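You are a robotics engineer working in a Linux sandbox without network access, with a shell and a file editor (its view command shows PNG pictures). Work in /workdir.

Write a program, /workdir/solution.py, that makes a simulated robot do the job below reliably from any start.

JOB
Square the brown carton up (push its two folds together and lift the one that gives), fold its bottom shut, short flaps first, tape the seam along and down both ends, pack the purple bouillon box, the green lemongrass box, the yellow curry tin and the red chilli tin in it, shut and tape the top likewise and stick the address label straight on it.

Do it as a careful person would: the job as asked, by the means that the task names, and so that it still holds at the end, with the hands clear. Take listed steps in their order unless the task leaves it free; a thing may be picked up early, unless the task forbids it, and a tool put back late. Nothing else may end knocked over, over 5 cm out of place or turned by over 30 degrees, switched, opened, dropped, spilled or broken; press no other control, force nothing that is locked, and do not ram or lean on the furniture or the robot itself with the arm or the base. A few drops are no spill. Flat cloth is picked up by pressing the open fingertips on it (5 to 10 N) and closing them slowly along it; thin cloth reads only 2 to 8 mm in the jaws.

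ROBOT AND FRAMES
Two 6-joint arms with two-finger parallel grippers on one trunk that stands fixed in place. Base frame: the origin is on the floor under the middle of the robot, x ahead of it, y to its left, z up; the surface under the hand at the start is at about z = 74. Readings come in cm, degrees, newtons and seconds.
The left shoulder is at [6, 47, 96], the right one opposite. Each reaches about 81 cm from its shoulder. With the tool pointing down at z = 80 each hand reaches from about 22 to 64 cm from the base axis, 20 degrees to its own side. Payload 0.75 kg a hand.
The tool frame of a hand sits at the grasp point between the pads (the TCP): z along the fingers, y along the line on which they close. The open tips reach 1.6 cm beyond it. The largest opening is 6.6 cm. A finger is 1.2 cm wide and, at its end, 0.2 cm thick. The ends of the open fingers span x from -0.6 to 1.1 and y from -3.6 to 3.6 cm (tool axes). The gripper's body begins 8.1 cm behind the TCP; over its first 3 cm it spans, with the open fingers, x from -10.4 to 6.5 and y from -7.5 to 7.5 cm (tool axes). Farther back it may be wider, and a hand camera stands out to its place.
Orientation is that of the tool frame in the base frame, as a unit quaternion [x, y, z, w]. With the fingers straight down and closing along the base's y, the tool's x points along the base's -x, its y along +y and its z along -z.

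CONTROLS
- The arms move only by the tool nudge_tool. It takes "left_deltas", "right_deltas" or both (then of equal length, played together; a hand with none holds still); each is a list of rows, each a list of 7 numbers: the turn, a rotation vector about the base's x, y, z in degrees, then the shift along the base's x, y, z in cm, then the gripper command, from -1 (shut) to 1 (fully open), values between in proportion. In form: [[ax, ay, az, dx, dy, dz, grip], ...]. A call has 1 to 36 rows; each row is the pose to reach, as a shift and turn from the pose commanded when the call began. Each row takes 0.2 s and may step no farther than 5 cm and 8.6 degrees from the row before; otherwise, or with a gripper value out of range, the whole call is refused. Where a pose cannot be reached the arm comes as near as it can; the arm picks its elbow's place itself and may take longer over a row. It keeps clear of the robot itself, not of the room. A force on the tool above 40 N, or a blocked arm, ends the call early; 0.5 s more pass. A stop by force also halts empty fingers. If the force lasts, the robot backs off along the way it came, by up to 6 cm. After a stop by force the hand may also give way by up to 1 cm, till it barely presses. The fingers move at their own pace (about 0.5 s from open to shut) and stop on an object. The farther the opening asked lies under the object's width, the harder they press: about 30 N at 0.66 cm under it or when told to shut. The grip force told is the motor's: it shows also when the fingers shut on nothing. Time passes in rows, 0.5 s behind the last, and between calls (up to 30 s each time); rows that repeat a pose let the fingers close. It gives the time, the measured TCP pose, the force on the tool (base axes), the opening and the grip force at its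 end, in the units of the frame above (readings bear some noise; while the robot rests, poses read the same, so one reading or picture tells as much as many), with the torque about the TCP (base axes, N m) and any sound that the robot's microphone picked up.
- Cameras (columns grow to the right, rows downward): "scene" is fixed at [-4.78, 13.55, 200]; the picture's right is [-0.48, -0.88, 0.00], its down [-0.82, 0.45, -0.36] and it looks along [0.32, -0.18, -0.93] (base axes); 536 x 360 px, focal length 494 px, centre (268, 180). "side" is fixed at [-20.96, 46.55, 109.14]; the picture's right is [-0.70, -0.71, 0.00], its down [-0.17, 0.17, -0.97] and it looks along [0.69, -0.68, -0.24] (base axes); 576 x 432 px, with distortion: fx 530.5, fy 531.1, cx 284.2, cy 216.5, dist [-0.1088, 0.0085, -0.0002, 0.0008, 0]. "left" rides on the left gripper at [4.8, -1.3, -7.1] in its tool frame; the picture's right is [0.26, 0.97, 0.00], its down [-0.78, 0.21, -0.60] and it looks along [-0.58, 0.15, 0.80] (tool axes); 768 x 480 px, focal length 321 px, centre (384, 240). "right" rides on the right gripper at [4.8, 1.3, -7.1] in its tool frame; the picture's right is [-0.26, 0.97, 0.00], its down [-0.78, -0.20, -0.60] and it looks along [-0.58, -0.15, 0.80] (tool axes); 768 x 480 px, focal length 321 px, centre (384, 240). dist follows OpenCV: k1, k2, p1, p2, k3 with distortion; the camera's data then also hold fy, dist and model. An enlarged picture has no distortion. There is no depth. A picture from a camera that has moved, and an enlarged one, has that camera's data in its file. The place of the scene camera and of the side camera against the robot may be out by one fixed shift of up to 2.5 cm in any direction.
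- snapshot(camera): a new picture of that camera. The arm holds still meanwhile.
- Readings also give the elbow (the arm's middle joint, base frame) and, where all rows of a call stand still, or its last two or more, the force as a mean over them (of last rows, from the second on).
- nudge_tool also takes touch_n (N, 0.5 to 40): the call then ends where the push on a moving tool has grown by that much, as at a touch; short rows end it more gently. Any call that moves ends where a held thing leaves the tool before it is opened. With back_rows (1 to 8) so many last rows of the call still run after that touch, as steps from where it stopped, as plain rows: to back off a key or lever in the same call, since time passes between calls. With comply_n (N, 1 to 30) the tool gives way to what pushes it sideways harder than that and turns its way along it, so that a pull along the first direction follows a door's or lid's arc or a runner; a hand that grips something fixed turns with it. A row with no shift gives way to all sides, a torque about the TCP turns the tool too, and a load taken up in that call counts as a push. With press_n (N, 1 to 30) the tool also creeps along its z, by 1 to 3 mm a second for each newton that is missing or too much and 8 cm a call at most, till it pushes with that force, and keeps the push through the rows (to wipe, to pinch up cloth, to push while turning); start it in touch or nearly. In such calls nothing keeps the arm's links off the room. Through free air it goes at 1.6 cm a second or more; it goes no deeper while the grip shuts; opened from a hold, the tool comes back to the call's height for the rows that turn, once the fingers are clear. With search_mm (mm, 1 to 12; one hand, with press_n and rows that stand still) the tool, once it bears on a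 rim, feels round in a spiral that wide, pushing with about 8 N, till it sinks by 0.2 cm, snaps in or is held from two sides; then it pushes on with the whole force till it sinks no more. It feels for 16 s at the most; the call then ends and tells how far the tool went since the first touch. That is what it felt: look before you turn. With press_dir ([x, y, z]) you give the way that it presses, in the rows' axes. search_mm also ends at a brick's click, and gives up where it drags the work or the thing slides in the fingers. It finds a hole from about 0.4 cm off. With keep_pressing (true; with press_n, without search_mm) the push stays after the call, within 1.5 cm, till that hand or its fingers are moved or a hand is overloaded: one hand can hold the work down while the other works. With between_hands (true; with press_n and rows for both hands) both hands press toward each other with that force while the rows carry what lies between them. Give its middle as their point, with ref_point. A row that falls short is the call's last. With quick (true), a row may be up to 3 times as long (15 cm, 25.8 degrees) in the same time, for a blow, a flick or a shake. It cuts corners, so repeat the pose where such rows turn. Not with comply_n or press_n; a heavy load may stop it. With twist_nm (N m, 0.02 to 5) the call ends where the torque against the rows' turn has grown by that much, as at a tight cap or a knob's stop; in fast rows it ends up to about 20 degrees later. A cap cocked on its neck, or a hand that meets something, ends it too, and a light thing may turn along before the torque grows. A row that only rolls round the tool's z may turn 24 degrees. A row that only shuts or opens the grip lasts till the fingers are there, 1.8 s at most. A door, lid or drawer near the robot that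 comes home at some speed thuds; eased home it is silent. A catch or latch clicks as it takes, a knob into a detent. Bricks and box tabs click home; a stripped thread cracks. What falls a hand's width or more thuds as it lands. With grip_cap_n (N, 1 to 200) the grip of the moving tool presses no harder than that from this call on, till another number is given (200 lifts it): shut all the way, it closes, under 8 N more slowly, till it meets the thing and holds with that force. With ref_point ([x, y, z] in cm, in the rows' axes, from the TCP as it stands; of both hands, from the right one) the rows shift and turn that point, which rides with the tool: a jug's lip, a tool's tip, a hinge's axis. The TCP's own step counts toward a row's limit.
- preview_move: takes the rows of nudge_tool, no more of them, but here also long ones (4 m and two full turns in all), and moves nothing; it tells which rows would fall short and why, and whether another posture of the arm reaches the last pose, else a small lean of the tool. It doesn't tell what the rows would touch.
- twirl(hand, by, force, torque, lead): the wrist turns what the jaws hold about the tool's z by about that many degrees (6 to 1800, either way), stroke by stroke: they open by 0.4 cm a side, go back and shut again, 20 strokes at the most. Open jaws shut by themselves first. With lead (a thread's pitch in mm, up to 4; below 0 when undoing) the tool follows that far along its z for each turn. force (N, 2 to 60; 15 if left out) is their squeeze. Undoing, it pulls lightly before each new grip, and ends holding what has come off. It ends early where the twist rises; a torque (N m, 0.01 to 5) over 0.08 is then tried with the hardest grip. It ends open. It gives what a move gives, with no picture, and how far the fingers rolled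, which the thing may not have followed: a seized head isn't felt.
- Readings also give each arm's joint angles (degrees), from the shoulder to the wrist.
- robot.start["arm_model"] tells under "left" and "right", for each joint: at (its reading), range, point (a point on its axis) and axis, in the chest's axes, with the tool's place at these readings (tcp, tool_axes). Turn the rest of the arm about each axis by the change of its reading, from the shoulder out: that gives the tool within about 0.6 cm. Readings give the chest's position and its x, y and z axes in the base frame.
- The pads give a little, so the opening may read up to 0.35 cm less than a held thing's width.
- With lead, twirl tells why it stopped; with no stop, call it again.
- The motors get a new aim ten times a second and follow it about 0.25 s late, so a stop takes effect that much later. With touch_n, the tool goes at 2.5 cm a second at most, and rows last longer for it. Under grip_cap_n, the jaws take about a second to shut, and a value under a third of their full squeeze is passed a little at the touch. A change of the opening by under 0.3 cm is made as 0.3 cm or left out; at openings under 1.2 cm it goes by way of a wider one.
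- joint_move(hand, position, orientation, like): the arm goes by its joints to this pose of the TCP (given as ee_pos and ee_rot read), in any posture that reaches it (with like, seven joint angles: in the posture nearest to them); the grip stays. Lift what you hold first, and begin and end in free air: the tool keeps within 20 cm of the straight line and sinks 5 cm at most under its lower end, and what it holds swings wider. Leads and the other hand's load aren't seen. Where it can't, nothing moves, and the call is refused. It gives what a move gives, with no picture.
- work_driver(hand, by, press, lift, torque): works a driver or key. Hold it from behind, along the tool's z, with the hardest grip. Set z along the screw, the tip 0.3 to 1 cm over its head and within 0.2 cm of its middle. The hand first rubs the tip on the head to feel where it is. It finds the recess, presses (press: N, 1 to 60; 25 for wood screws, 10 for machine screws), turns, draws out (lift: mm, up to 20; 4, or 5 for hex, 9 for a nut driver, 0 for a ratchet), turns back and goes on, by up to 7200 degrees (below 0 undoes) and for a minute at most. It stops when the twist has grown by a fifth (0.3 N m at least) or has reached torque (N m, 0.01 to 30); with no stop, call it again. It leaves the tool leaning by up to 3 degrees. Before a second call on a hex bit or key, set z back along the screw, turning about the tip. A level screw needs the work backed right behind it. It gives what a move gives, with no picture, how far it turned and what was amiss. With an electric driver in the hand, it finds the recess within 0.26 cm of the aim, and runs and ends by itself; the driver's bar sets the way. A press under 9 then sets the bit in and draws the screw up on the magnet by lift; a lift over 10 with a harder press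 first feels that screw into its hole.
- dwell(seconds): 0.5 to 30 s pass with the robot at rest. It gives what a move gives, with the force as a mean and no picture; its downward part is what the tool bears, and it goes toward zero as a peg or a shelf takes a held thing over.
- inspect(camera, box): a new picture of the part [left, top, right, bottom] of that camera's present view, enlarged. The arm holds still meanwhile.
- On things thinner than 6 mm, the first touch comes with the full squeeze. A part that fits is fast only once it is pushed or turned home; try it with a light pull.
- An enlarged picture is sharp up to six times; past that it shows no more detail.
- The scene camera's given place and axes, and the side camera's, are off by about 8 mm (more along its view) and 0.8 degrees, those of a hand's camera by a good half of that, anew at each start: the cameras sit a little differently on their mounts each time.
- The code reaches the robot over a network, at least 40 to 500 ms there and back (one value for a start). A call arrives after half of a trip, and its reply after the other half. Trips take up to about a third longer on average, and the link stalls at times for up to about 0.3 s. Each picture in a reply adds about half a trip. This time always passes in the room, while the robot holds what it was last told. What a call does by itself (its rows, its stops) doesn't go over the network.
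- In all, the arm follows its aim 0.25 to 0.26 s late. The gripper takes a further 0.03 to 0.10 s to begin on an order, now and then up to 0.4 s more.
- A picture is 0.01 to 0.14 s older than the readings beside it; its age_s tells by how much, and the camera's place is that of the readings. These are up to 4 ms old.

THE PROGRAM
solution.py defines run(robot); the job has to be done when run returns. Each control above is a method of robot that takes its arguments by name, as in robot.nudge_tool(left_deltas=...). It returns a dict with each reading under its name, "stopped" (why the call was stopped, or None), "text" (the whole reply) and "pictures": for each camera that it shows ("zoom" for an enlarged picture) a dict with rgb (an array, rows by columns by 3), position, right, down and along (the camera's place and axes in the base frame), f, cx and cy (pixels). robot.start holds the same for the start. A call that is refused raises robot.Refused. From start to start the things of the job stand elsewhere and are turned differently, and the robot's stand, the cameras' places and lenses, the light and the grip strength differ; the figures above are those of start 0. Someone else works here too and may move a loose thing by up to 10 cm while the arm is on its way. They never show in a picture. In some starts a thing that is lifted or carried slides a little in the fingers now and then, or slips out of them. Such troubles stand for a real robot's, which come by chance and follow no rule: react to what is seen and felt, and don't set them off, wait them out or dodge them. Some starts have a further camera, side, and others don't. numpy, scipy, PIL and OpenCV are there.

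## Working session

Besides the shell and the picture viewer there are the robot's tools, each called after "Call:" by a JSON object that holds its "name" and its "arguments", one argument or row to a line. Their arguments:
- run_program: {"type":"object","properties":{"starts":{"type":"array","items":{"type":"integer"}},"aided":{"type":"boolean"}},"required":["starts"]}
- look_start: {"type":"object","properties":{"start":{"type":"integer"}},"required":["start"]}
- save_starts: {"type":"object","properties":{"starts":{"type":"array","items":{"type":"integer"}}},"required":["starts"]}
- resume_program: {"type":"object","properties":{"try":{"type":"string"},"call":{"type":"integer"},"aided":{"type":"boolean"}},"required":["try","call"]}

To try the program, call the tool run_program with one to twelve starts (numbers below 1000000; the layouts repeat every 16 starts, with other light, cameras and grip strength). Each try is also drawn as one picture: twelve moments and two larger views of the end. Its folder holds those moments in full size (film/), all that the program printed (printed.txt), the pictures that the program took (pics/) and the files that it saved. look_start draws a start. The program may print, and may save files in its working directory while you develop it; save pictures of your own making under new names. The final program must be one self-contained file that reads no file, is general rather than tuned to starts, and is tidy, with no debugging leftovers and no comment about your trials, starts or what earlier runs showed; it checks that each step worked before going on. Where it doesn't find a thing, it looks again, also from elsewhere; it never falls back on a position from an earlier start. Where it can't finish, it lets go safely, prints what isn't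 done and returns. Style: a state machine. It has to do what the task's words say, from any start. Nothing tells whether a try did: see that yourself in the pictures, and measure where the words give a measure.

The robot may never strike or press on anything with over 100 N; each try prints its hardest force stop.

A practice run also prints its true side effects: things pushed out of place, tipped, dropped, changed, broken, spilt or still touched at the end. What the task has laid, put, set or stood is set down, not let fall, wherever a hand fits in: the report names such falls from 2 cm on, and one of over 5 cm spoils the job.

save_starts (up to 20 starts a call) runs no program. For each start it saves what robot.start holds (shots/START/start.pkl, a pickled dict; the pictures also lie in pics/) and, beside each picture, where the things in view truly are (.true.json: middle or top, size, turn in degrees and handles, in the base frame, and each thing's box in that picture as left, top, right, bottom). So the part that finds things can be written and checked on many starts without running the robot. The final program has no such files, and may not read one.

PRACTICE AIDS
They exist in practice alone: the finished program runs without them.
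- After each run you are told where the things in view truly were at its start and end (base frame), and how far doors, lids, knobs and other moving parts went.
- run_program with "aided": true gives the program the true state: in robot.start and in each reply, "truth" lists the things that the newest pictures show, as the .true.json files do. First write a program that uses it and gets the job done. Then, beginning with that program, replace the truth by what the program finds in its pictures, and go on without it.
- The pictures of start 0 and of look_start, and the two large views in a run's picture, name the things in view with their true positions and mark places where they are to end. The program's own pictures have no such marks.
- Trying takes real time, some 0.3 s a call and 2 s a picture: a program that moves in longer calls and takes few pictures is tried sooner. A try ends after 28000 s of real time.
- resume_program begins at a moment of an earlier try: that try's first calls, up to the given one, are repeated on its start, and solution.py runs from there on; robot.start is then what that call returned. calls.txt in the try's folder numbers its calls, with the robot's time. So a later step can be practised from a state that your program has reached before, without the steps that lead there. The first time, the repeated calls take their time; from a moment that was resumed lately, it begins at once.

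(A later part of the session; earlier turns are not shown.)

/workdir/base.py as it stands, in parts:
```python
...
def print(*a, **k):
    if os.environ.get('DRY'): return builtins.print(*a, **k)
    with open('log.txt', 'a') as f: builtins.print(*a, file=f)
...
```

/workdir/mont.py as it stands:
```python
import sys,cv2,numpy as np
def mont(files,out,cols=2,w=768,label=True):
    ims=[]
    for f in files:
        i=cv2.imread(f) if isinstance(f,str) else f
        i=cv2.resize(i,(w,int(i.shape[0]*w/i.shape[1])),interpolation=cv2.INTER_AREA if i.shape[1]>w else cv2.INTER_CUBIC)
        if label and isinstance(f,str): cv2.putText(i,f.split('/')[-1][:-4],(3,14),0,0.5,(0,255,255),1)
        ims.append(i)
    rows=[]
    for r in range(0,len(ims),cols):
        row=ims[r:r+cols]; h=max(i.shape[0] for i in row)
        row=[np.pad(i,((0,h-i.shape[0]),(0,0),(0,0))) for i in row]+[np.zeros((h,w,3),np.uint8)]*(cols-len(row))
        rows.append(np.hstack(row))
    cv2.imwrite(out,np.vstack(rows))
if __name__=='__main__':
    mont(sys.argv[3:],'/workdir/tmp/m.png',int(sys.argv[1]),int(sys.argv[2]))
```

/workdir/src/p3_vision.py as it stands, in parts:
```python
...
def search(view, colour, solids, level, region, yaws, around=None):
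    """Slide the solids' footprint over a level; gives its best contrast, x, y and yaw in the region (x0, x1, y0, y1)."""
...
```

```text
truly, at the start (base frame, cm): brown carton middle [41.9, -12.8, 74.2], turned -96.0 degrees; purple bouillon box middle [27.1, 11.5, 75.6], turned -2.0 degrees; brown carton inside top [37.4, -12.4, 81.8], turned -96.0 degrees; green lemongrass box middle [29.8, 23.0, 75.7], turned 155.0 degrees; yellow curry tin middle [44.5, 10.6, 75.9], turned -79.0 degrees; red chilli tin middle [46.4, 19.6, 75.8], turned -160.0 degrees; address label middle [55.1, 8.5, 81.5], turned -84.0 degrees; brown carton left bottom flap middle [33.8, -8.4, 74.8], turned to 0.0 degrees (shut 90.0, open 0.0); brown carton front bottom flap middle [33.1, -11.9, 74.2], turned to 0.0 degrees (shut 90.0, open 0.0); brown carton left wall middle [42.3, -9.4, 74.8], turned to 2.0 degrees (shut 90.0, open 0.0); brown carton back bottom flap middle [31.4, -26.8, 75.1], turned to 0.0 degrees (shut 90.0, open 0.0); brown carton left top flap middle [50.7, -10.3, 74.8], turned to 0.0 degrees (shut 90.0, open 0.0); brown carton back wall middle [40.2, -27.7, 75.1], turned to 178.0 degrees (shut 90.0, open 0.0); brown carton front top flap middle [50.7, -13.8, 74.2], turned to 0.0 degrees (shut 90.0, open 0.0); brown carton back top flap middle [49.0, -28.7, 75.1], turned to 0.0 degrees (shut 90.0, open 0.0); blue toothpick holder middle [26.2, 33.5, 76.9], turned -90.0 degrees
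truly, at the end (base frame, cm): brown carton middle [49.7, -9.2, 79.2], turned -47.0 degrees; purple bouillon box middle [46.8, -13.1, 76.3], turned -46.0 degrees; brown carton inside top [44.1, -14.5, 74.8], turned -47.0 degrees; green lemongrass box middle [42.1, -17.4, 76.4], turned -47.0 degrees; yellow curry tin middle [48.0, -11.5, 79.8], turned 6.0 degrees; red chilli tin middle [42.8, -17.3, 79.9], turned -73.0 degrees; address label middle [46.6, -12.8, 84.6], turned -137.0 degrees; wooden leg middle [36.1, -68.8, 78.0], turned -90.0 degrees; wooden leg middle [36.1, -63.2, 78.0], turned -90.0 degrees; wooden leg middle [36.1, -74.4, 78.0], turned -90.0 degrees; wooden leg middle [36.1, -80.0, 78.0], turned -90.0 degrees; thumb nut middle [29.1, -66.9, 74.6], turned -90.0 degrees; thumb nut middle [29.1, -72.5, 74.6], turned -90.0 degrees; thumb nut middle [29.1, -61.3, 74.6], turned -90.0 degrees; green dip pot middle [26.2, 57.2, 75.8], turned -90.0 degrees; snuffer lid middle [27.1, -80.4, 75.1], turned -90.0 degrees
truly, parts that move: brown carton left bottom flap turns from 90 (shut) to 0 (open) degrees: 0 at the start, 0 to 150.8 on the way, 89.7 at the end; brown carton front bottom flap turns from 90 (shut) to 0 (open) degrees: 0 at the start, -1.4 to 90.4 on the way, 90 at the end; brown carton left wall turns from 90 (shut) to 0 (open) degrees: 2 at the start, 2 to 135 on the way, 87.5 at the end; brown carton back bottom flap turns from 90 (shut) to 0 (open) degrees: 0 at the start, -28.2 to 90.4 on the way, 90 at the end; brown carton left top flap turns from 90 (shut) to 0 (open) degrees: 0 at the start, 0 to 154.1 on the way, 91 at the end; brown carton back wall turns from 90 (shut) to 0 (open) degrees: 178 at the start, 45 to 178 on the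 way, 92.5 at the end; brown carton front top flap turns from 90 (shut) to 0 (open) degrees: 0 at the start, -52.7 to 90.4 on the way, 90.4 at the end; brown carton back top flap turns from 90 (shut) to 0 (open) degrees: 0 at the start, -53.8 to 90.4 on the way, 90.3 at the end
The carton is packed, taped and labelled.

start 115: the program ran to its end; ended at 1022 s after 742 calls; force stops 0; side effects: none; picture: runs/139_start115/film.png
truly, at the start (base frame, cm): brown carton middle [37.2, -6.6, 74.2], turned -88.0 degrees; purple bouillon box middle [46.4, 21.8, 75.6], turned 165.0 degrees; brown carton inside top [32.7, -6.7, 81.8], turned -88.0 degrees; green lemongrass box middle [31.7, 21.8, 75.7], turned -159.0 degrees; yellow curry tin middle [35.4, 10.9, 75.9], turned 41.0 degrees; red chilli tin middle [56.0, -1.8, 75.8], turned 156.0 degrees; address label middle [58.0, 18.8, 81.5], turned -80.0 degrees; brown carton left wall middle [37.1, -3.0, 74.8], turned to 2.0 degrees (shut 90.0, open 0.0); brown carton front bottom flap middle [28.3, -6.8, 74.2], turned to 0.0 degrees (shut 90.0, open 0.0); brown carton left bottom flap middle [28.6, -3.3, 74.8], turned to 0.0 degrees (shut 90.0, open 0.0); brown carton back wall middle [37.7, -21.5, 75.1], turned to 178.0 degrees (shut 90.0, open 0.0); brown carton back bottom flap middle [28.8, -21.8, 75.1], turned to 0.0 degrees (shut 90.0, open 0.0); brown carton left top flap middle [45.6, -2.8, 74.8], turned to 0.0 degrees (shut 90.0, open 0.0); brown carton front top flap middle [46.1, -6.3, 74.2], turned to 0.0 degrees (shut 90.0, open 0.0); brown carton back top flap middle [46.6, -21.2, 75.1], turned to 0.0 degrees (shut 90.0, open 0.0); blue toothpick holder middle [26.2, 38.5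, 76.9], turned -90.0 degrees
truly, at the end (base frame, cm): brown carton middle [46.2, -8.1, 79.2], turned -44.0 degrees; purple bouillon box middle [43.7, -11.0, 76.3], turned -38.0 degrees; brown carton inside top [41.0, -13.7, 74.8], turned -44.0 degrees; green lemongrass box middle [38.8, -16.3, 76.4], turned -45.0 degrees; yellow curry tin middle [43.5, -10.8, 79.8], turned 95.0 degrees; red chilli tin middle [38.6, -16.7, 79.9], turned -85.0 degrees; address label middle [43.3, -12.1, 84.6], turned -134.0 degrees; wooden leg middle [36.1, -69.4, 78.0], turned -90.0 degrees; wooden leg middle [36.1, -63.8, 78.0], turned -90.0 degrees; wooden leg middle [36.1, -75.0, 78.0], turned -90.0 degrees; wooden leg middle [36.1, -58.2, 78.0], turned -90.0 degrees; green dip pot middle [26.2, 62.2, 75.8], turned -90.0 degrees; thumb nut middle [29.1, -67.5, 74.6], turned -90.0 degrees; thumb nut middle [29.1, -61.9, 74.6], turned -90.0 degrees; snuffer lid middle [27.1, -75.4, 75.1], turned -90.0 degrees; broth cup lid middle [33.4, 58.0, 75.4], turned -90.0 degrees
truly, parts that move: brown carton left wall turns from 90 (shut) to 0 (open) degrees: 2 at the start, 2 to 135 on the way, 87.5 at the end; brown carton front bottom flap turns from 90 (shut) to 0 (open) degrees: 0 at the start, -1.5 to 90.3 on the way, 90 at the end; brown carton left bottom flap turns from 90 (shut) to 0 (open) degrees: 0 at the start, 0 to 153.2 on the way, 89.7 at the end; brown carton back wall turns from 90 (shut) to 0 (open) degrees: 178 at the start, 45 to 178 on the way, 92.5 at the end; brown carton back bottom flap turns from 90 (shut) to 0 (open) degrees: 0 at the start, -30.5 to 90.5 on the way, 90 at the end; brown carton left top flap turns from 90 (shut) to 0 (open) degrees: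 0 at the start, 0 to 155.8 on the way, 92.6 at the end; brown carton front top flap turns from 90 (shut) to 0 (open) degrees: 0 at the start, -52.6 to 90.4 on the way, 90.4 at the end; brown carton back top flap turns from 90 (shut) to 0 (open) degrees: 0 at the start, -53.1 to 90.4 on the way, 90.4 at the end
pack: stopped in row 4 (right hand): the held thing left the tool; the commanded pose is now the measured one
while letting go: lost the yellow curry tin
The carton is packed, taped and labelled.

start 116: the program ran to its end; ended at 1310 s after 783 calls; force stops 1, the hardest at 40 N; side effects: kit gun is still touched; picture: runs/139_start116/film.png
truly, at the start (base frame, cm): brown carton middle [38.2, -7.2, 74.2], turned -80.0 degrees; purple bouillon box middle [37.1, 15.9, 75.6], turned -93.0 degrees; brown carton inside top [33.8, -8.0, 81.8], turned -80.0 degrees; green lemongrass box middle [35.2, 26.6, 75.7], turned -9.0 degrees; yellow curry tin middle [47.3, 11.6, 75.9], turned 154.0 degrees; red chilli tin middle [47.1, 21.9, 75.8], turned 43.0 degrees; address label middle [57.5, 16.6, 81.5], turned -80.0 degrees; brown carton left bottom flap middle [29.2, -5.3, 74.8], turned to 0.0 degrees (shut 90.0, open 0.0); brown carton left wall middle [37.5, -3.8, 74.8], turned to 2.0 degrees (shut 90.0, open 0.0); brown carton front bottom flap middle [29.4, -8.8, 74.2], turned to 0.0 degrees (shut 90.0, open 0.0); brown carton back bottom flap middle [32.1, -23.6, 75.1], turned to 0.0 degrees (shut 90.0, open 0.0); brown carton back wall middle [40.8, -22.0, 75.1], turned to 178.0 degrees (shut 90.0, open 0.0); blue toothpick holder middle [31.2, 38.5, 76.9], turned -90.0 degrees; brown carton left top flap middle [45.9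, -2.3, 74.8], turned to 0.0 degrees (shut 90.0, open 0.0); brown carton front top flap middle [46.9, -5.7, 74.2], turned to 0.0 degrees (shut 90.0, open 0.0); black pepper shaker middle [38.4, 41.5, 76.8], turned -90.0 degrees
truly, at the end (base frame, cm): brown carton middle [46.3, -6.4, 79.2], turned -44.0 degrees; purple bouillon box middle [44.3, -10.1, 76.3], turned -54.0 degrees; brown carton inside top [41.0, -11.9, 74.8], turned -44.0 degrees; green lemongrass box middle [39.4, -15.2, 76.4], turned -44.0 degrees; yellow curry tin middle [44.4, -9.8, 79.8], turned 50.0 degrees; red chilli tin middle [39.6, -15.7, 79.9], turned -65.0 degrees; address label middle [57.5, 16.6, 81.5], turned -80.0 degrees; wooden leg middle [41.1, -69.4, 78.0], turned -90.0 degrees; wooden leg middle [41.1, -63.8, 78.0], turned -90.0 degrees; wooden leg middle [41.1, -75.0, 78.0], turned -90.0 degrees; wooden leg middle [41.1, -58.2, 78.0], turned -90.0 degrees; thumb nut middle [34.1, -67.5, 74.6], turned -90.0 degrees; thumb nut middle [34.1, -61.9, 74.6], turned -90.0 degrees; snuffer lid middle [32.1, -75.4, 75.1], turned -90.0 degrees; green dip pot middle [31.2, 62.2, 75.8], turned -90.0 degrees; thumb nut middle [34.1, -56.3, 74.6], turned -90.0 degrees
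truly, parts that move: brown carton left bottom flap turns from 90 (shut) to 0 (open) degrees: 0 at the start, 0 to 139.8 on the way, 89.7 at the end; brown carton left wall turns from 90 (shut) to 0 (open) degrees: 2 at the start, 2 to 135 on the way, 87.5 at the end; brown carton front bottom flap turns from 90 (shut) to 0 (open) degrees: 0 at the start, -2.7 to 90.3 on the way, 90 at the end; brown carton back bottom flap turns from 90 (shut) to 0 (open) degrees: 0 at the start, -27.8 to 90.5 on the way, 90 at the end; brown carton back wall turns from 90 (shut) to 0 (open) degrees: 178 at the start, 45 to 178 on the way, 92.5 at the end; brown carton left top flap turns from 90 (shut) to 0 (open) degrees: 0 at the start, 0 to 157.8 on the way, 94.7 at the end; brown carton front top flap turns from 90 (shut) to 0 (open) degrees: 0 at the start, -52.3 to 90.5 on the way, 90.4 at the end; brown carton right bottom flap turns from 90 (shut) to 0 (open) degrees: -0 at the start, -0.6 to 158.7 on the way, 89.8 at the end
pack: stopped in row 4 (right hand): the held thing left the tool; the commanded pose is now the measured one
while letting go: lost the purple bouillon box
return_gun: stopped in row 10 (right hand): the held thing left the tool; the commanded pose is now the measured one
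find_gun: the tape gun is not where it was
find_gun: stopped in row 14 (right hand): the held thing left the tool; the commanded pose is now the measured one
while letting go: stopped in row 21 (right hand): the force on the tool passed its limit at 40 N (the readings are from after the stop); the commanded pose is now the measured one
find_gun: no way to get at the fallen gun
find_gun no way to get at the fallen gun

start 117: the program ran to its end; ended at 1518 s after 891 calls; force stops 0; side effects: none; picture: runs/139_start117/film.png
truly, at the start (base frame, cm): brown carton middle [37.3, -12.5, 74.2], turned -80.0 degrees; purple bouillon box middle [39.0, 12.4, 75.6], turned 7.0 degrees; brown carton inside top [32.9, -13.3, 81.8], turned -80.0 degrees; green lemongrass box middle [26.5, 11.8, 75.7], turned 120.0 degrees; yellow curry tin middle [43.1, 4.2, 75.9], turned -90.0 degrees; red chilli tin middle [56.9, -12.1, 75.8], turned -135.0 degrees; address label middle [57.0, 12.3, 81.5], turned -114.0 degrees; brown carton left wall middle [36.7, -9.1, 74.8], turned to 2.0 degrees (shut 90.0, open 0.0); brown carton back wall middle [39.9, -27.3, 75.1], turned to 178.0 degrees (shut 90.0, open 0.0); brown carton left top flap middle [45.0, -7.6, 74.8], turned to 0.0 degrees (shut 90.0, open 0.0); brown carton back bottom flap middle [31.2, -28.8, 75.1], turned to 0.0 degrees (shut 90.0, open 0.0); brown carton left bottom flap middle [28.3, -10.5, 74.8], turned to 0.0 degrees (shut 90.0, open 0.0); blue toothpick holder middle [26.2, 28.5, 76.9], turned -90.0 degrees; brown carton right wall middle [40.5, -30.7, 74.4], turned to 2.0 degrees (shut 90.0, open 0.0); brown carton right bottom flap middle [32.2, -32.2, 74.4], turned to -0.0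 degrees (shut 90.0, open 0.0); brown carton front bottom flap middle [28.5, -14.1, 74.2], turned to 0.0 degrees (shut 90.0, open 0.0)
truly, at the end (base frame, cm): brown carton middle [46.9, -6.9, 79.2], turned -44.0 degrees; purple bouillon box middle [43.7, -10.5, 76.3], turned 137.0 degrees; brown carton inside top [41.6, -12.5, 74.8], turned -44.0 degrees; green lemongrass box middle [39.2, -15.3, 76.4], turned 138.0 degrees; yellow curry tin middle [45.1, -9.2, 79.8], turned -145.0 degrees; red chilli tin middle [39.2, -15.1, 79.9], turned 59.0 degrees; address label middle [43.7, -10.6, 84.5], turned -134.0 degrees; wooden leg middle [36.1, -68.2, 78.0], turned -90.0 degrees; wooden leg middle [36.1, -79.4, 78.0], turned -90.0 degrees; thumb nut middle [29.1, -66.3, 74.6], turned -90.0 degrees; wooden leg middle [36.1, -85.0, 78.0], turned -90.0 degrees; green dip pot middle [26.2, 52.2, 75.8], turned -90.0 degrees; steel drip dish middle [49.6, -68.5, 75.0], turned -90.0 degrees; broth cup lid middle [33.4, 48.0, 75.4], turned -90.0 degrees; thumb nut middle [35.6, -90.7, 74.6], turned -90.0 degrees; black support ring middle [50.1, -84.5, 74.5], turned -90.0 degrees
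truly, parts that move: brown carton left wall turns from 90 (shut) to 0 (open) degrees: 2 at the start, 2 to 135 on the way, 87.5 at the end; brown carton back wall turns from 90 (shut) to 0 (open) degrees: 178 at the start, 45 to 178 on the way, 92.5 at the end; brown carton left top flap turns from 90 (shut) to 0 (open) degrees: 0 at the start, 0 to 153.8 on the way, 92.4 at the end; brown carton back bottom flap turns from 90 (shut) to 0 (open) degrees: 0 at the start, -30.9 to 90.5 on the way, 90 at the end; brown carton left bottom flap turns from 90 (shut) to 0 (open) degrees: 0 at the start, 0 to 155.8 on the way, 89.7 at the end; brown carton right wall turns from 90 (shut) to 0 (open) degrees: 2 at the start, 2 to 89.4 on the way, 87.5 at the end; brown carton right bottom flap turns from 90 (shut) to 0 (open) degrees: -0 at the start, -0.1 to 158.8 on the way, 89.7 at the end; brown carton front bottom flap turns from 90 (shut) to 0 (open) degrees: 0 at the start, -0.1 to 90.4 on the way, 90 at the end
pack: stopped in row 4 (left hand): the held thing left the tool; the commanded pose is now the measured one
while letting go: lost the green lemongrass box
pack: stopped in row 4 (left hand): the held thing left the tool; the commanded pose is now the measured one
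while letting go: lost the red chilli tin
The carton is packed, taped and labelled.

start 118: the program ran to its end; ended at 986 s after 697 calls; force stops 0; side effects: none; picture: runs/139_start118/film.png
truly, at the start (base frame, cm): brown carton middle [37.5, -5.0, 74.2], turned -102.0 degrees; purple bouillon box middle [31.8, 18.1, 75.6], turned 37.0 degrees; brown carton inside top [33.2, -4.1, 81.8], turned -102.0 degrees; green lemongrass box middle [44.8, 26.2, 75.7], turned -152.0 degrees; yellow curry tin middle [45.3, 13.7, 75.9], turned 52.0 degrees; red chilli tin middle [55.3, 8.2, 75.8], turned 130.0 degrees; address label middle [60.6, 20.3, 81.5], turned -89.0 degrees; brown carton left wall middle [38.2, -1.6, 74.8], turned to 2.0 degrees (shut 90.0, open 0.0); brown carton left bottom flap middle [29.9, 0.1, 74.8], turned to 0.0 degrees (shut 90.0, open 0.0); brown carton front bottom flap middle [28.8, -3.2, 74.2], turned to 0.0 degrees (shut 90.0, open 0.0); brown carton left top flap middle [46.6, -3.4, 74.8], turned to 0.0 degrees (shut 90.0, open 0.0); brown carton back wall middle [34.4, -19.7, 75.1], turned to 178.0 degrees (shut 90.0, open 0.0); brown carton front top flap middle [46.2, -6.9, 74.2], turned to 0.0 degrees (shut 90.0, open 0.0); brown carton back bottom flap middle [25.7, -17.9, 75.1], turned to 0.0 degrees (shut 90.0, open 0.0); brown carton back top flap middle [43.1, -21.5, 75.1], turned to 0.0 degrees (shut 90.0, open 0.0); brown carton right bottom flap middle [25.4, -21.4, 74.4], turned to -0.0 degrees (shut 90.0, open 0.0)
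truly, at the end (base frame, cm): brown carton middle [45.9, -6.9, 79.2], turned -45.0 degrees; purple bouillon box middle [43.7, -9.0, 76.3], turned 132.0 degrees; brown carton inside top [40.4, -12.2, 74.8], turned -45.0 degrees; green lemongrass box middle [38.0, -14.7, 76.4], turned -46.0 degrees; yellow curry tin middle [44.0, -8.8, 79.8], turned 127.0 degrees; red chilli tin middle [38.0, -14.2, 79.9], turned 28.0 degrees; address label middle [43.2, -10.4, 84.5], turned -135.0 degrees; wooden leg middle [36.1, -69.4, 78.0], turned -90.0 degrees; wooden leg middle [36.1, -63.8, 78.0], turned -90.0 degrees; wooden leg middle [36.1, -75.0, 78.0], turned -90.0 degrees; wooden leg middle [36.1, -58.2, 78.0], turned -90.0 degrees; green dip pot middle [26.2, 62.2, 75.8], turned -90.0 degrees; thumb nut middle [29.1, -67.5, 74.6], turned -90.0 degrees; thumb nut middle [29.1, -61.9, 74.6], turned -90.0 degrees; snuffer lid middle [27.1, -75.4, 75.1], turned -90.0 degrees; broth cup lid middle [33.4, 58.0, 75.4], turned -90.0 degrees
truly, parts that move: brown carton left wall turns from 90 (shut) to 0 (open) degrees: 2 at the start, 2 to 135 on the way, 87.5 at the end; brown carton left bottom flap turns from 90 (shut) to 0 (open) degrees: 0 at the start, 0 to 157.3 on the way, 89.7 at the end; brown carton front bottom flap turns from 90 (shut) to 0 (open) degrees: 0 at the start, -1.5 to 90.4 on the way, 90 at the end; brown carton left top flap turns from 90 (shut) to 0 (open) degrees: 0 at the start, 0 to 153.5 on the way, 90.8 at the end; brown carton back wall turns from 90 (shut) to 0 (open) degrees: 178 at the start, 45 to 178 on the way, 92.5 at the end; brown carton front top flap turns from 90 (shut) to 0 (open) degrees: 0 at the start, -53 to 90.4 on the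 way, 90.4 at the end; brown carton back bottom flap turns from 90 (shut) to 0 (open) degrees: 0 at the start, -28.1 to 90.5 on the way, 90 at the end; brown carton back top flap turns from 90 (shut) to 0 (open) degrees: 0 at the start, -52.4 to 90.4 on the way, 90.3 at the end
The carton is packed, taped and labelled.

start 119: the program ran to its end; ended at 286 s after 270 calls; force stops 0; side effects: st leg tipped; st leg tipped; st leg tipped; st leg was pushed out of place; st leg was pushed out of place; st leg was pushed out of place; picture: runs/139_start119/film.png
truly, at the start (base frame, cm): brown carton middle [49.2, -17.8, 74.2], turned -107.0 degrees; purple bouillon box middle [26.9, -7.8, 75.6], turned 107.0 degrees; brown carton inside top [45.0, -16.4, 81.8], turned -107.0 degrees; green lemongrass box middle [26.4, 12.0, 75.7], turned -57.0 degrees; yellow curry tin middle [42.3, 2.2, 75.9], turned -106.0 degrees; red chilli tin middle [44.3, 13.0, 75.8], turned 22.0 degrees; address label middle [55.7, 8.0, 81.5], turned -66.0 degrees; brown carton back bottom flap middle [36.3, -29.4, 75.1], turned to 0.0 degrees (shut 90.0, open 0.0); brown carton back wall middle [44.8, -32.1, 75.1], turned to 178.0 degrees (shut 90.0, open 0.0); brown carton right bottom flap middle [35.6, -32.9, 74.4], turned to -0.0 degrees (shut 90.0, open 0.0); brown carton front bottom flap middle [40.8, -15.1, 74.2], turned to 0.0 degrees (shut 90.0, open 0.0); brown carton left bottom flap middle [42.2, -11.9, 74.8], turned to 0.0 degrees (shut 90.0, open 0.0); brown carton left wall middle [50.3, -14.4, 74.8], turned to 2.0 degrees (shut 90.0, open 0.0); brown carton back top flap middle [53.3, -34.7, 75.1], turned to 0.0 degrees (shut 90.0, open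 0.0); brown carton front top flap middle [57.7, -20.4, 74.2], turned to 0.0 degrees (shut 90.0, open 0.0); brown carton left top flap middle [58.4, -16.9, 74.8], turned to 0.0 degrees (shut 90.0, open 0.0)
truly, at the end (base frame, cm): brown carton middle [51.5, -49.2, 80.6], turned 178.0 degrees; purple bouillon box middle [27.1, 0.4, 75.6], turned -150.0 degrees; brown carton inside top [51.0, -44.3, 88.0], turned 178.0 degrees; green lemongrass box middle [26.4, 12.0, 75.7], turned -57.0 degrees; yellow curry tin middle [39.2, 5.5, 75.9], turned -106.0 degrees; red chilli tin middle [44.3, 13.0, 75.8], turned 22.0 degrees; address label middle [55.7, 8.0, 81.5], turned -66.0 degrees; brown carton back top flap middle [36.2, -57.6, 80.7], turned to 0.4 degrees (shut 90.0, open 0.0); wooden leg middle [31.4, -68.1, 75.0], turned -75.0 degrees; thumb nut middle [29.1, -66.3, 74.6], turned -90.0 degrees; thumb nut middle [29.0, -72.0, 74.6], turned -91.0 degrees; wooden leg middle [36.4, -85.0, 78.0], turned -88.0 degrees; thumb nut middle [29.1, -77.5, 74.6], turned -90.0 degrees; brown carton back wall middle [36.5, -48.7, 80.2], turned to 178.0 degrees (shut 90.0, open 0.0); brown carton front top flap middle [51.2, -58.0, 81.1], turned to 0.2 degrees (shut 90.0, open 0.0); wooden leg middle [32.1, -82.9, 75.0], turned -14.0 degrees
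truly, parts that move: brown carton back bottom flap turns from 90 (shut) to 0 (open) degrees: 0 at the start, -5.9 to 0.6 on the way, -5.9 at the end; brown carton back wall turns from 90 (shut) to 0 (open) degrees: 178 at the start, 172.8 to 178 on the way, 178 at the end; brown carton right bottom flap turns from 90 (shut) to 0 (open) degrees: -0 at the start, -0.1 to 0.7 on the way, 0.7 at the end; brown carton front bottom flap turns from 90 (shut) to 0 (open) degrees: 0 at the start, -0.3 to 0.1 on the way, -0.3 at the end; brown carton left bottom flap turns from 90 (shut) to 0 (open) degrees: 0 at the start, 0 to 0.4 on the way, 0.4 at the end; brown carton left wall turns from 90 (shut) to 0 (open) degrees: 2 at the start, 2 to 7.2 on the way, 6.4 at the end; brown carton back top flap turns from 90 (shut) to 0 (open) degrees: 0 at the start, 0 to 0.4 on the way, 0.4 at the end; brown carton front top flap turns from 90 (shut) to 0 (open) degrees: 0 at the start, 0 to 0.3 on the way, 0.2 at the end
stand_up: the back flap is not between the fingers
make_room: did not find the carton
make_room: did not find the carton
make_room: did not find the carton
make_room: did not find the carton
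make_room did not find the carton
```

```bash
cd /workdir; grep '^!!\|^==\|STOP' runs/139_start119/log.txt | head -12; awk '/^== stand_up/{p=1} /^== make_room/{if(p)exit} p' runs/139_start119/log.txt | grep -v 'snaps\|inspe' | cut -c1-170; ls runs/139_start119/film; ls runs/139_start119/*trouble* | head -3
```

```text
== survey at call None t 0 cpu 0
== calibrate at call 3 t 6 cpu 1
== take_stock at call 62 t 81 cpu 4
== make_room at call 62 t 81 cpu 5
== make_room at call 95 t 115 cpu 11
== make_room at call 119 t 141 cpu 13
== make_room at call 134 t 154 cpu 14
== stand_up at call 134 t 154 cpu 14
!! stand_up: the back flap is not between the fingers
== make_room at call 172 t 204 cpu 15
!! make_room: did not find the carton
== make_room at call 192 t 221 cpu 16
== stand_up at call 134 t 154 cpu 14
143 157s stand_up:1487 nudge L1 tip[32.9 69.9 105.3] lag[0.2 0 -0.3] a0 F[-1 2 -4] w6.57 R1 tip[33.4 -69.6 105.1] lag[0 -0 0] a0 F[2 -3 0] w6.60
144 160s stand_up:1488 joint R0 tip[35.5 -24.3 84.5] q[63 16 129 -70 53 45]
    fit 145_051 card share 0.99 n 200 x[50.6 -15.3 -107.7] sd 0.07
      truth front[50. -15.6 74.2] yaw -108.0 tilt 0 mid[47.8 -22.8 74.7] b0 f0 l0 r-0 sq2
146 162s stand_up:1493 joint L0 tip[69.8 24 111.3] q[19 25 65 9 25 4]
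147 164s stand_up:1493 joint L0 tip[46.8 -11 80.8] q[55 57 54 0 27 -0]
148 165s stand_up:1494 nudge L4 tip[47.8 -11.3 76.3] lag[-0.1 0.1 -0.3] a0 F[-7 8 4] w6.57
149 166s stand_up:1495 nudge L2 tip[48 -11.3 76.1] lag[-0.2 0.1 -0.4] a0 F[-1 1 2] w6.57
150 167s stand_up:1495 nudge L2 tip[47.9 -11.2 75.6] lag[-0.2 -0 -0.3] a0 F[-4 5 4] w6.57
151 168s stand_up:1495 nudge L2 tip[47.9 -11.2 75.6] lag[-0.2 0 -0.6] a0 F[-7 10 7] w6.57
152 169s stand_up:1495 nudge L2 tip[48 -11.3 75.6] lag[-0.3 0.1 -1 ] a1 F[-8 10 9] w6.57
153 171s stand_up:1497 nudge L5 tip[47.9 -11.2 75.5] lag[-0.9 1 -3.1] a4 F[6 -9 10] w6.57
    fit 154_052 card share 0.99 n 173 x[50.6 -15.5 -107.6] sd 0.08
      truth front[50.1 -15.7 74.2] yaw -107.0 tilt 0 mid[47.9 -22.9 74.7] b0 f-0 l0 r-0 sq2
155 173s stand_up:1500 nudge R5 tip[35.7 -24.4 77.6] lag[0 0 -0.1] a0 F[-2 -3 4] w6.60
156 174s stand_up:1501 nudge R2 tip[35.7 -24.4 77.1] lag[-0 0.1 0 ] a0 F[-3 -4 4] w6.60
157 175s stand_up:1501 nudge R2 tip[35.7 -24.4 76.8] lag[-0 0 0] a0 F[-2 -3 3] w6.60
158 176s stand_up:1501 nudge R2 tip[35.7 -24.4 76.7] lag[-0 0 -0.2] a0 F[-6 -5 13] w6.51
159 178s stand_up:1503 nudge R9 tip[37.1 -24.6 76.9] lag[0.5 -0.3 -0 ] a1 F[-8 -3 8] w6.58
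160 183s stand_up:1504 nudge R22 tip[38.6 -25.4 81 ] lag[0.1 0.1 0.1] a1 F[1 2 -3] w6.60
161 186s stand_up:1505 nudge R9 tip[38.7 -25.1 77.8] lag[0.3 -0.3 -0.4] a2 F[-13 -6 19] w6.47
162 188s stand_up:1508 nudge L11 tip[47.9 -11 84.3] lag[-0.1 -0.2 0.3] a0 F[3 -3 -5] w6.57
163 191s park:1063<stand_up:1509 joint L0 tip[55.8 55 108.8] q[-17 0 94 28 46 11]
164 192s park:1063<stand_up:1509 joint L0 tip[33.2 69.9 105.1] q[-40 -24 119 -1 49 -1]
165 197s stand_up:1512 nudge R21 tip[42.5 -26.7 88.6] lag[0.1 0.1 0.2] a0 F[0 2 -6] w0.00
    stand_up:1514
      truth front[ 55.4 -17.7  81.7] yaw -105.0 tilt 20 mid[ 53.8 -25.   82.6] b-4 f0 l0 r0 sq7
!! stand_up: the back flap is not between the fingers
169 198s clear:1326<let_go:1334 nudge R2 tip[42.5 -26.7 88.6] lag[-0.1 -0 -0 ] a0 F[1 1 -4] w2.51
170 201s clear:1329<let_go:1334 nudge R8 tip[39.5 -25.8 97.2] lag[0.2 0 0.2] a1 F[1 1 -6] w2.51
171 202s clear:1326<let_go:1334 nudge L2 tip[33 69.8 105.2] lag[0.1 0.1 -0.2] a0 F[3 2 -2] w6.57
172 204s park:1063<let_go:1334 joint R0 tip[33.2 -69.5 104.9] q[-41 -24 120 3 50 2]
00_0s.png
01_20s.png
02_54s.png
03_81s.png
04_91s.png
05_115s.png
06_149s.png
07_173s.png
08_206s.png
09_235s.png
10_256s.png
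11_286s.png
runs/139_start119/f166_trouble_scene.jpg
runs/139_start119/f167_trouble_left.jpg
runs/139_start119/f168_trouble_right.jpg
```

View /workdir/runs/139_start119/film.png

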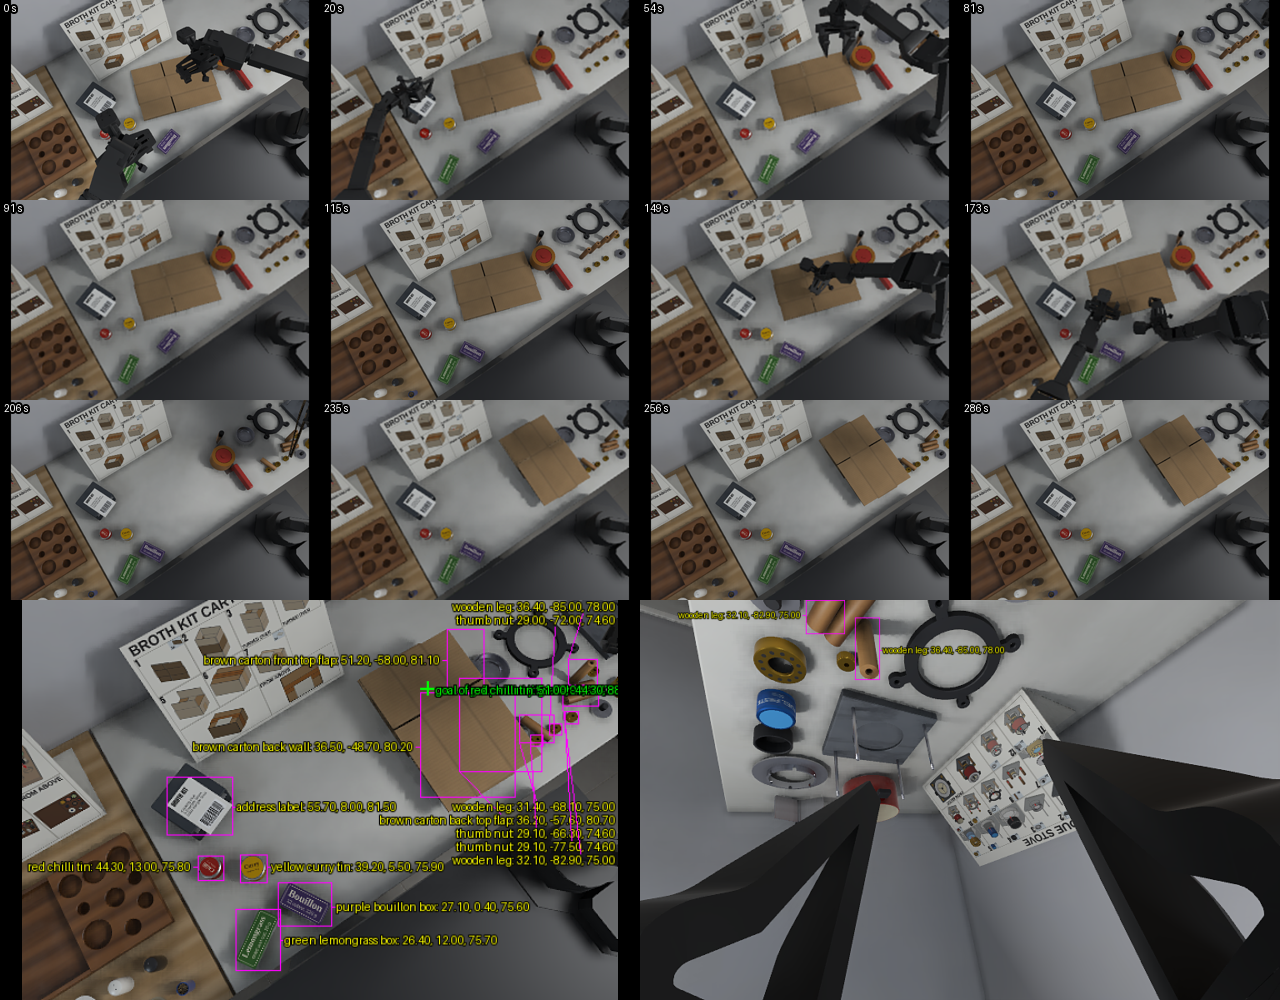

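```bash
cd /workdir && python3 mont.py 2 640 runs/139_start119/f166_trouble_scene.jpg runs/139_start119/f168_trouble_right.jpg; for r in runs/139_start1{08,09,10,11,12,13,14,15,16,17,18,19}; do echo $r; grep 'stand_up:15\(03\|04\|05\|12\) ' $r/log.txt | cut -d' ' -f3,6- | cut -c10-90; done
```

```text
runs/139_start108
1503 tip[36.2 -26.6 76.8] lag[0.5 -0.2 0.2] a1 F[-6 -3 4] w6.59
1504 tip[37.2 -26.8 80.7] lag[0.5 -0.2 0.5] a1 F[-1 2 -11] w6.59
1505 tip[38 -27.1 77.2] lag[0.2 -0 0.2] a1 F[-2 -3 4] w6.59
1512 tip[41.6 -27.7 88.8] lag[0.2 -0 0 ] a0 F[0 0 -5] w0.23
runs/139_start109
1503 tip[40 -31.5 76.8] lag[0.3 0.2 0.2] a0 F[-8 -3 5] w6.58
1504 tip[40.9 -31.5 80.6] lag[0.4 0.2 0.6] a1 F[-3 -1 -12] w6.61
1505 tip[41.3 -31.3 77.2] lag[0.4 0.2 0.2] a1 F[-7 -2 5] w6.61
1512 tip[45.2 -30.8 88.7] lag[0.2 0.2 0.1] a0 F[0 1 -3] w0.24
runs/139_start110
1503 tip[36.5 -23.1 76.8] lag[0.3 -0.1 0.2] a0 F[-6 -3 4] w6.59
1504 tip[37.6 -23.7 80.5] lag[0.2 0.3 0.6] a1 F[-2 -1 -10] w6.59
1505 tip[38.1 -23.6 77.2] lag[0.1 0.1 0.2] a0 F[-4 -4 4] w6.59
1512 tip[41.8 -24.3 88.6] lag[0.1 0.2 0.2] a0 F[-0 1 -5] w0.25
runs/139_start111
1503 tip[36.8 -20.1 76.8] lag[0.6 -0.1 0.2] a1 F[-7 -5 4] w6.60
1504 tip[38.1 -20.7 80.4] lag[0.4 0.3 0.7] a1 F[-2 -2 -10] w6.60
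1505 tip[38.8 -20.7 77.2] lag[0 0.3 0.1] a0 F[-3 -4 4] w6.60
1512 tip[42.3 -20.9 88.6] lag[0.2 0.2 0.1] a1 F[-1 1 -6] w0.25
runs/139_start112
1503 tip[35.9 -29.2 76.8] lag[0.3 -0 0.3] a0 F[-6 -2 6] w6.59
1504 tip[37 -29.1 80.8] lag[0.3 -0.1 0.4] a1 F[-2 1 -12] w6.60
1505 tip[37.6 -29.1 77.2] lag[0.1 -0 0.2] a0 F[-3 -2 5] w6.59
1512 tip[41.3 -29.3 88.7] lag[0.1 0.1 0.2] a0 F[0 1 -5] w0.25
runs/139_start113
1503 tip[36 -26.6 77.1] lag[0.3 -0.5 -0.1] a1 F[-8 -3 7] w6.60
1504 tip[37.1 -26.7 81 ] lag[0.2 -0.4 0.2] a1 F[-2 1 -12] w6.60
1505 tip[37.7 -26.7 77.5] lag[0 -0.4 -0 ] a0 F[-2 -2 4] w6.60
1512 tip[41.4 -27 89.1] lag[0 -0.2 -0.3] a0 F[1 2 -4] w0.24
runs/139_start114
1503 tip[36.9 -24.8 76.8] lag[0.5 -0.1 0.1] a1 F[-8 -2 3] w6.60
1504 tip[38.1 -25.1 80.7] lag[0.4 0.2 0.4] a1 F[-2 0 -10] w6.60
1505 tip[38.8 -25.2 77.4] lag[0.1 0.2 -0.1] a0 F[-3 -3 5] w6.60
1512 tip[42.4 -25.7 88.7] lag[0.2 0.4 0 ] a0 F[-1 1 -5] w0.24
runs/139_start115
1503 tip[36.2 -18.8 76.8] lag[0.5 -0.2 0.1] a1 F[-7 -4 4] w6.60
1504 tip[37.4 -18.8 81.1] lag[0.4 -0.1 0 ] a1 F[-3 0 -10] w6.60
1505 tip[38.2 -19 77.3] lag[-0 0.1 -0 ] a0 F[-1 -3 2] w6.60
1512 tip[41.7 -18.9 89 ] lag[0.1 0.2 -0.3] a1 F[0 2 -5] w0.26
runs/139_start116
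1503 tip[36 -20.9 76.8] lag[0.5 0 0.1] a1 F[-7 -4 3] w6.59
1504 tip[37.2 -20.8 80.6] lag[0.4 0.2 0.5] a1 F[-3 1 -10] w6.59
1505 tip[38.1 -20.8 77.3] lag[-0.1 0.1 0.1] a0 F[-4 -3 3] w6.59
1512 tip[41.5 -20.3 88.6] lag[0.2 0.2 0.2] a1 F[-1 0 -4] w0.25
runs/139_start117
1503 tip[37.2 -25.5 76.7] lag[0.6 0.1 0.2] a1 F[-8 -6 6] w6.59
1504 tip[38.4 -25.1 80.9] lag[0.4 -0.1 0.2] a1 F[-2 -0 -9] w6.60
1505 tip[39.1 -25.3 77.3] lag[0.2 0.2 0 ] a0 F[-4 -2 4] w6.55
1512 tip[42.7 -24.5 88.9] lag[0.3 0.1 -0.1] a0 F[0 0 -4] w0.24
runs/139_start118
1503 tip[37.1 -17.1 77 ] lag[0.5 -0.1 0.1] a1 F[-7 -6 7] w6.60
1504 tip[38.2 -17 80.7] lag[0.5 -0.2 0.5] a1 F[-2 0 -11] w6.60
1505 tip[39.1 -17.2 77.5] lag[-0 -0 -0.1] a0 F[-2 -4 3] w6.60
1512 tip[42.8 -17.2 88.8] lag[0 -0.1 0 ] a0 F[0 0 -5] w0.26
runs/139_start119
1503 tip[37.1 -24.6 76.9] lag[0.5 -0.3 -0 ] a1 F[-8 -3 8] w6.58
1504 tip[38.6 -25.4 81 ] lag[0.1 0.1 0.1] a1 F[1 2 -3] w6.60
1505 tip[38.7 -25.1 77.8] lag[0.3 -0.3 -0.4] a2 F[-13 -6 19] w6.47
1512 tip[42.5 -26.7 88.6] lag[0.1 0.1 0.2] a0 F[0 2 -6] w0.00
```

View /workdir/tmp/m.png

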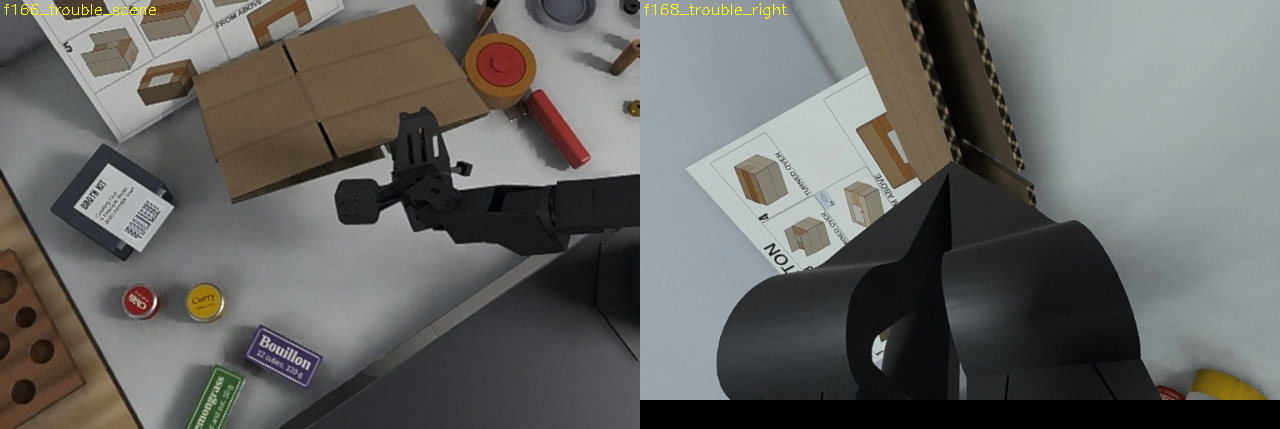

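```bash
cd /workdir && cat > tmp/sc.py <<'EOF'
import re,glob,numpy as np
def P(l):
    g=lambda k:np.array(re.search(k+r'\[([^\]]*)\]',l).group(1).split(),float)
    return g('tip'),g('lag'),g(' F'),float(re.search(r' w(\S+)',l).group(1))
rows=[]
for f in sorted(glob.glob('runs/1*/log.txt')):
    L=[l for l in open(f) if re.search(r' stand_up:\d+ nudge R',l)]
    for i,l in enumerate(L):
        if ' R22 ' in l and i+2<len(L):
            a,b,c,d,t=P(L[i-1]),P(l),P(L[i+1]),P(L[i+2]),P(L[i-2])
            rows.append((f[5:-8],b[2][2],b[1][2],a[2][2],a[0][2]-t[0][2],np.hypot(*a[1][:2]),c[2][2],c[0][2]-t[0][2],d[2][2],d[3],t[0][2],t[3]))
print(len(rows))
print('run  Fz_up lagz | Fz_in z_in lag_in | Fz_down z_down | Fz_free w | ztouch w')
for r in sorted(rows,key=lambda r:-r[1])[:12]: print(r[0],np.round(r[1:],2))
print('fails'); 
for r in rows:
    if r[9]<.06 or r[9]>.55: print(r[0],np.round(r[1:],2))
A=np.array([r[1:] for r in rows]); print(np.percentile(A,[0,5,50,95,100],axis=0).round(2))
EOF
python3 tmp/sc.py
```

```text
80
run  Fz_up lagz | Fz_in z_in lag_in | Fz_down z_down | Fz_free w | ztouch w
139_start119 [-3.    0.1   8.    0.2   0.58 19.    1.1  -6.    0.   76.7   6.51]
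131_start87 [-4.    0.2   5.    0.1   0.36 20.    1.1  -4.    0.   76.7   6.44]
100_start40 [-8.    0.7  12.    0.4   0.41  3.    0.9  -6.    0.26 76.8   6.53]
105_start63 [-9.    0.4   7.    0.3   0.51  4.    0.8  -5.    0.24 76.7   6.54]
116_start67 [-9.    0.1   4.    0.    0.61  4.    0.8  -5.    0.23 76.7   6.48]
129_start84 [-9.    0.5   5.    0.    0.41  3.    0.6  -5.    0.23 76.7   6.51]
134_start66 [-9.    0.3   7.    0.    0.72  4.    0.5  -6.    0.24 76.8   6.48]
139_start117 [-9.    0.2   6.    0.    0.61  4.    0.6  -4.    0.24 76.7   6.5 ]
100_start33 [-10.     0.6    5.     0.1    0.4    3.     0.6   -4.     0.25  76.7
   6.48]
100_start44 [-10.     0.2    5.     0.4    0.32   4.     0.8   -5.     0.23  76.6
   6.44]
100_start46 [-10.     0.5    4.     0.1    0.45   6.     0.5   -5.     0.24  76.6
   6.48]
100_start47 [-10.     0.7    3.     0.1    0.54   4.     0.5   -5.     0.24  76.7
   6.49]
fails
105_start61 [-12.    0.2  10.    0.4   0.1   4.    0.5  -3.    0.   76.7   6.5]
116_start71 [-10.     0.7    6.     0.1    0.58   6.     0.6   -4.     0.    76.6
   6.45]
131_start87 [-4.    0.2   5.    0.1   0.36 20.    1.1  -4.    0.   76.7   6.44]
139_start119 [-3.    0.1   8.    0.2   0.58 19.    1.1  -6.    0.   76.7   6.51]
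[[-13.    -0.1    2.     0.     0.1    2.     0.4   -6.     0.    76.6
    6.32]
 [-12.     0.1    3.     0.     0.2    3.     0.5   -6.     0.21  76.6
    6.39]
 [-10.     0.45   5.     0.1    0.5    4.     0.6   -5.     0.24  76.7
    6.48]
 [ -9.     0.8   11.     0.4    0.72   6.     0.9   -3.     0.27  76.8
    6.55]
 [ -3.     0.9   12.     0.5    0.76  20.     1.1   -3.     0.27  76.8
    6.57]]
```

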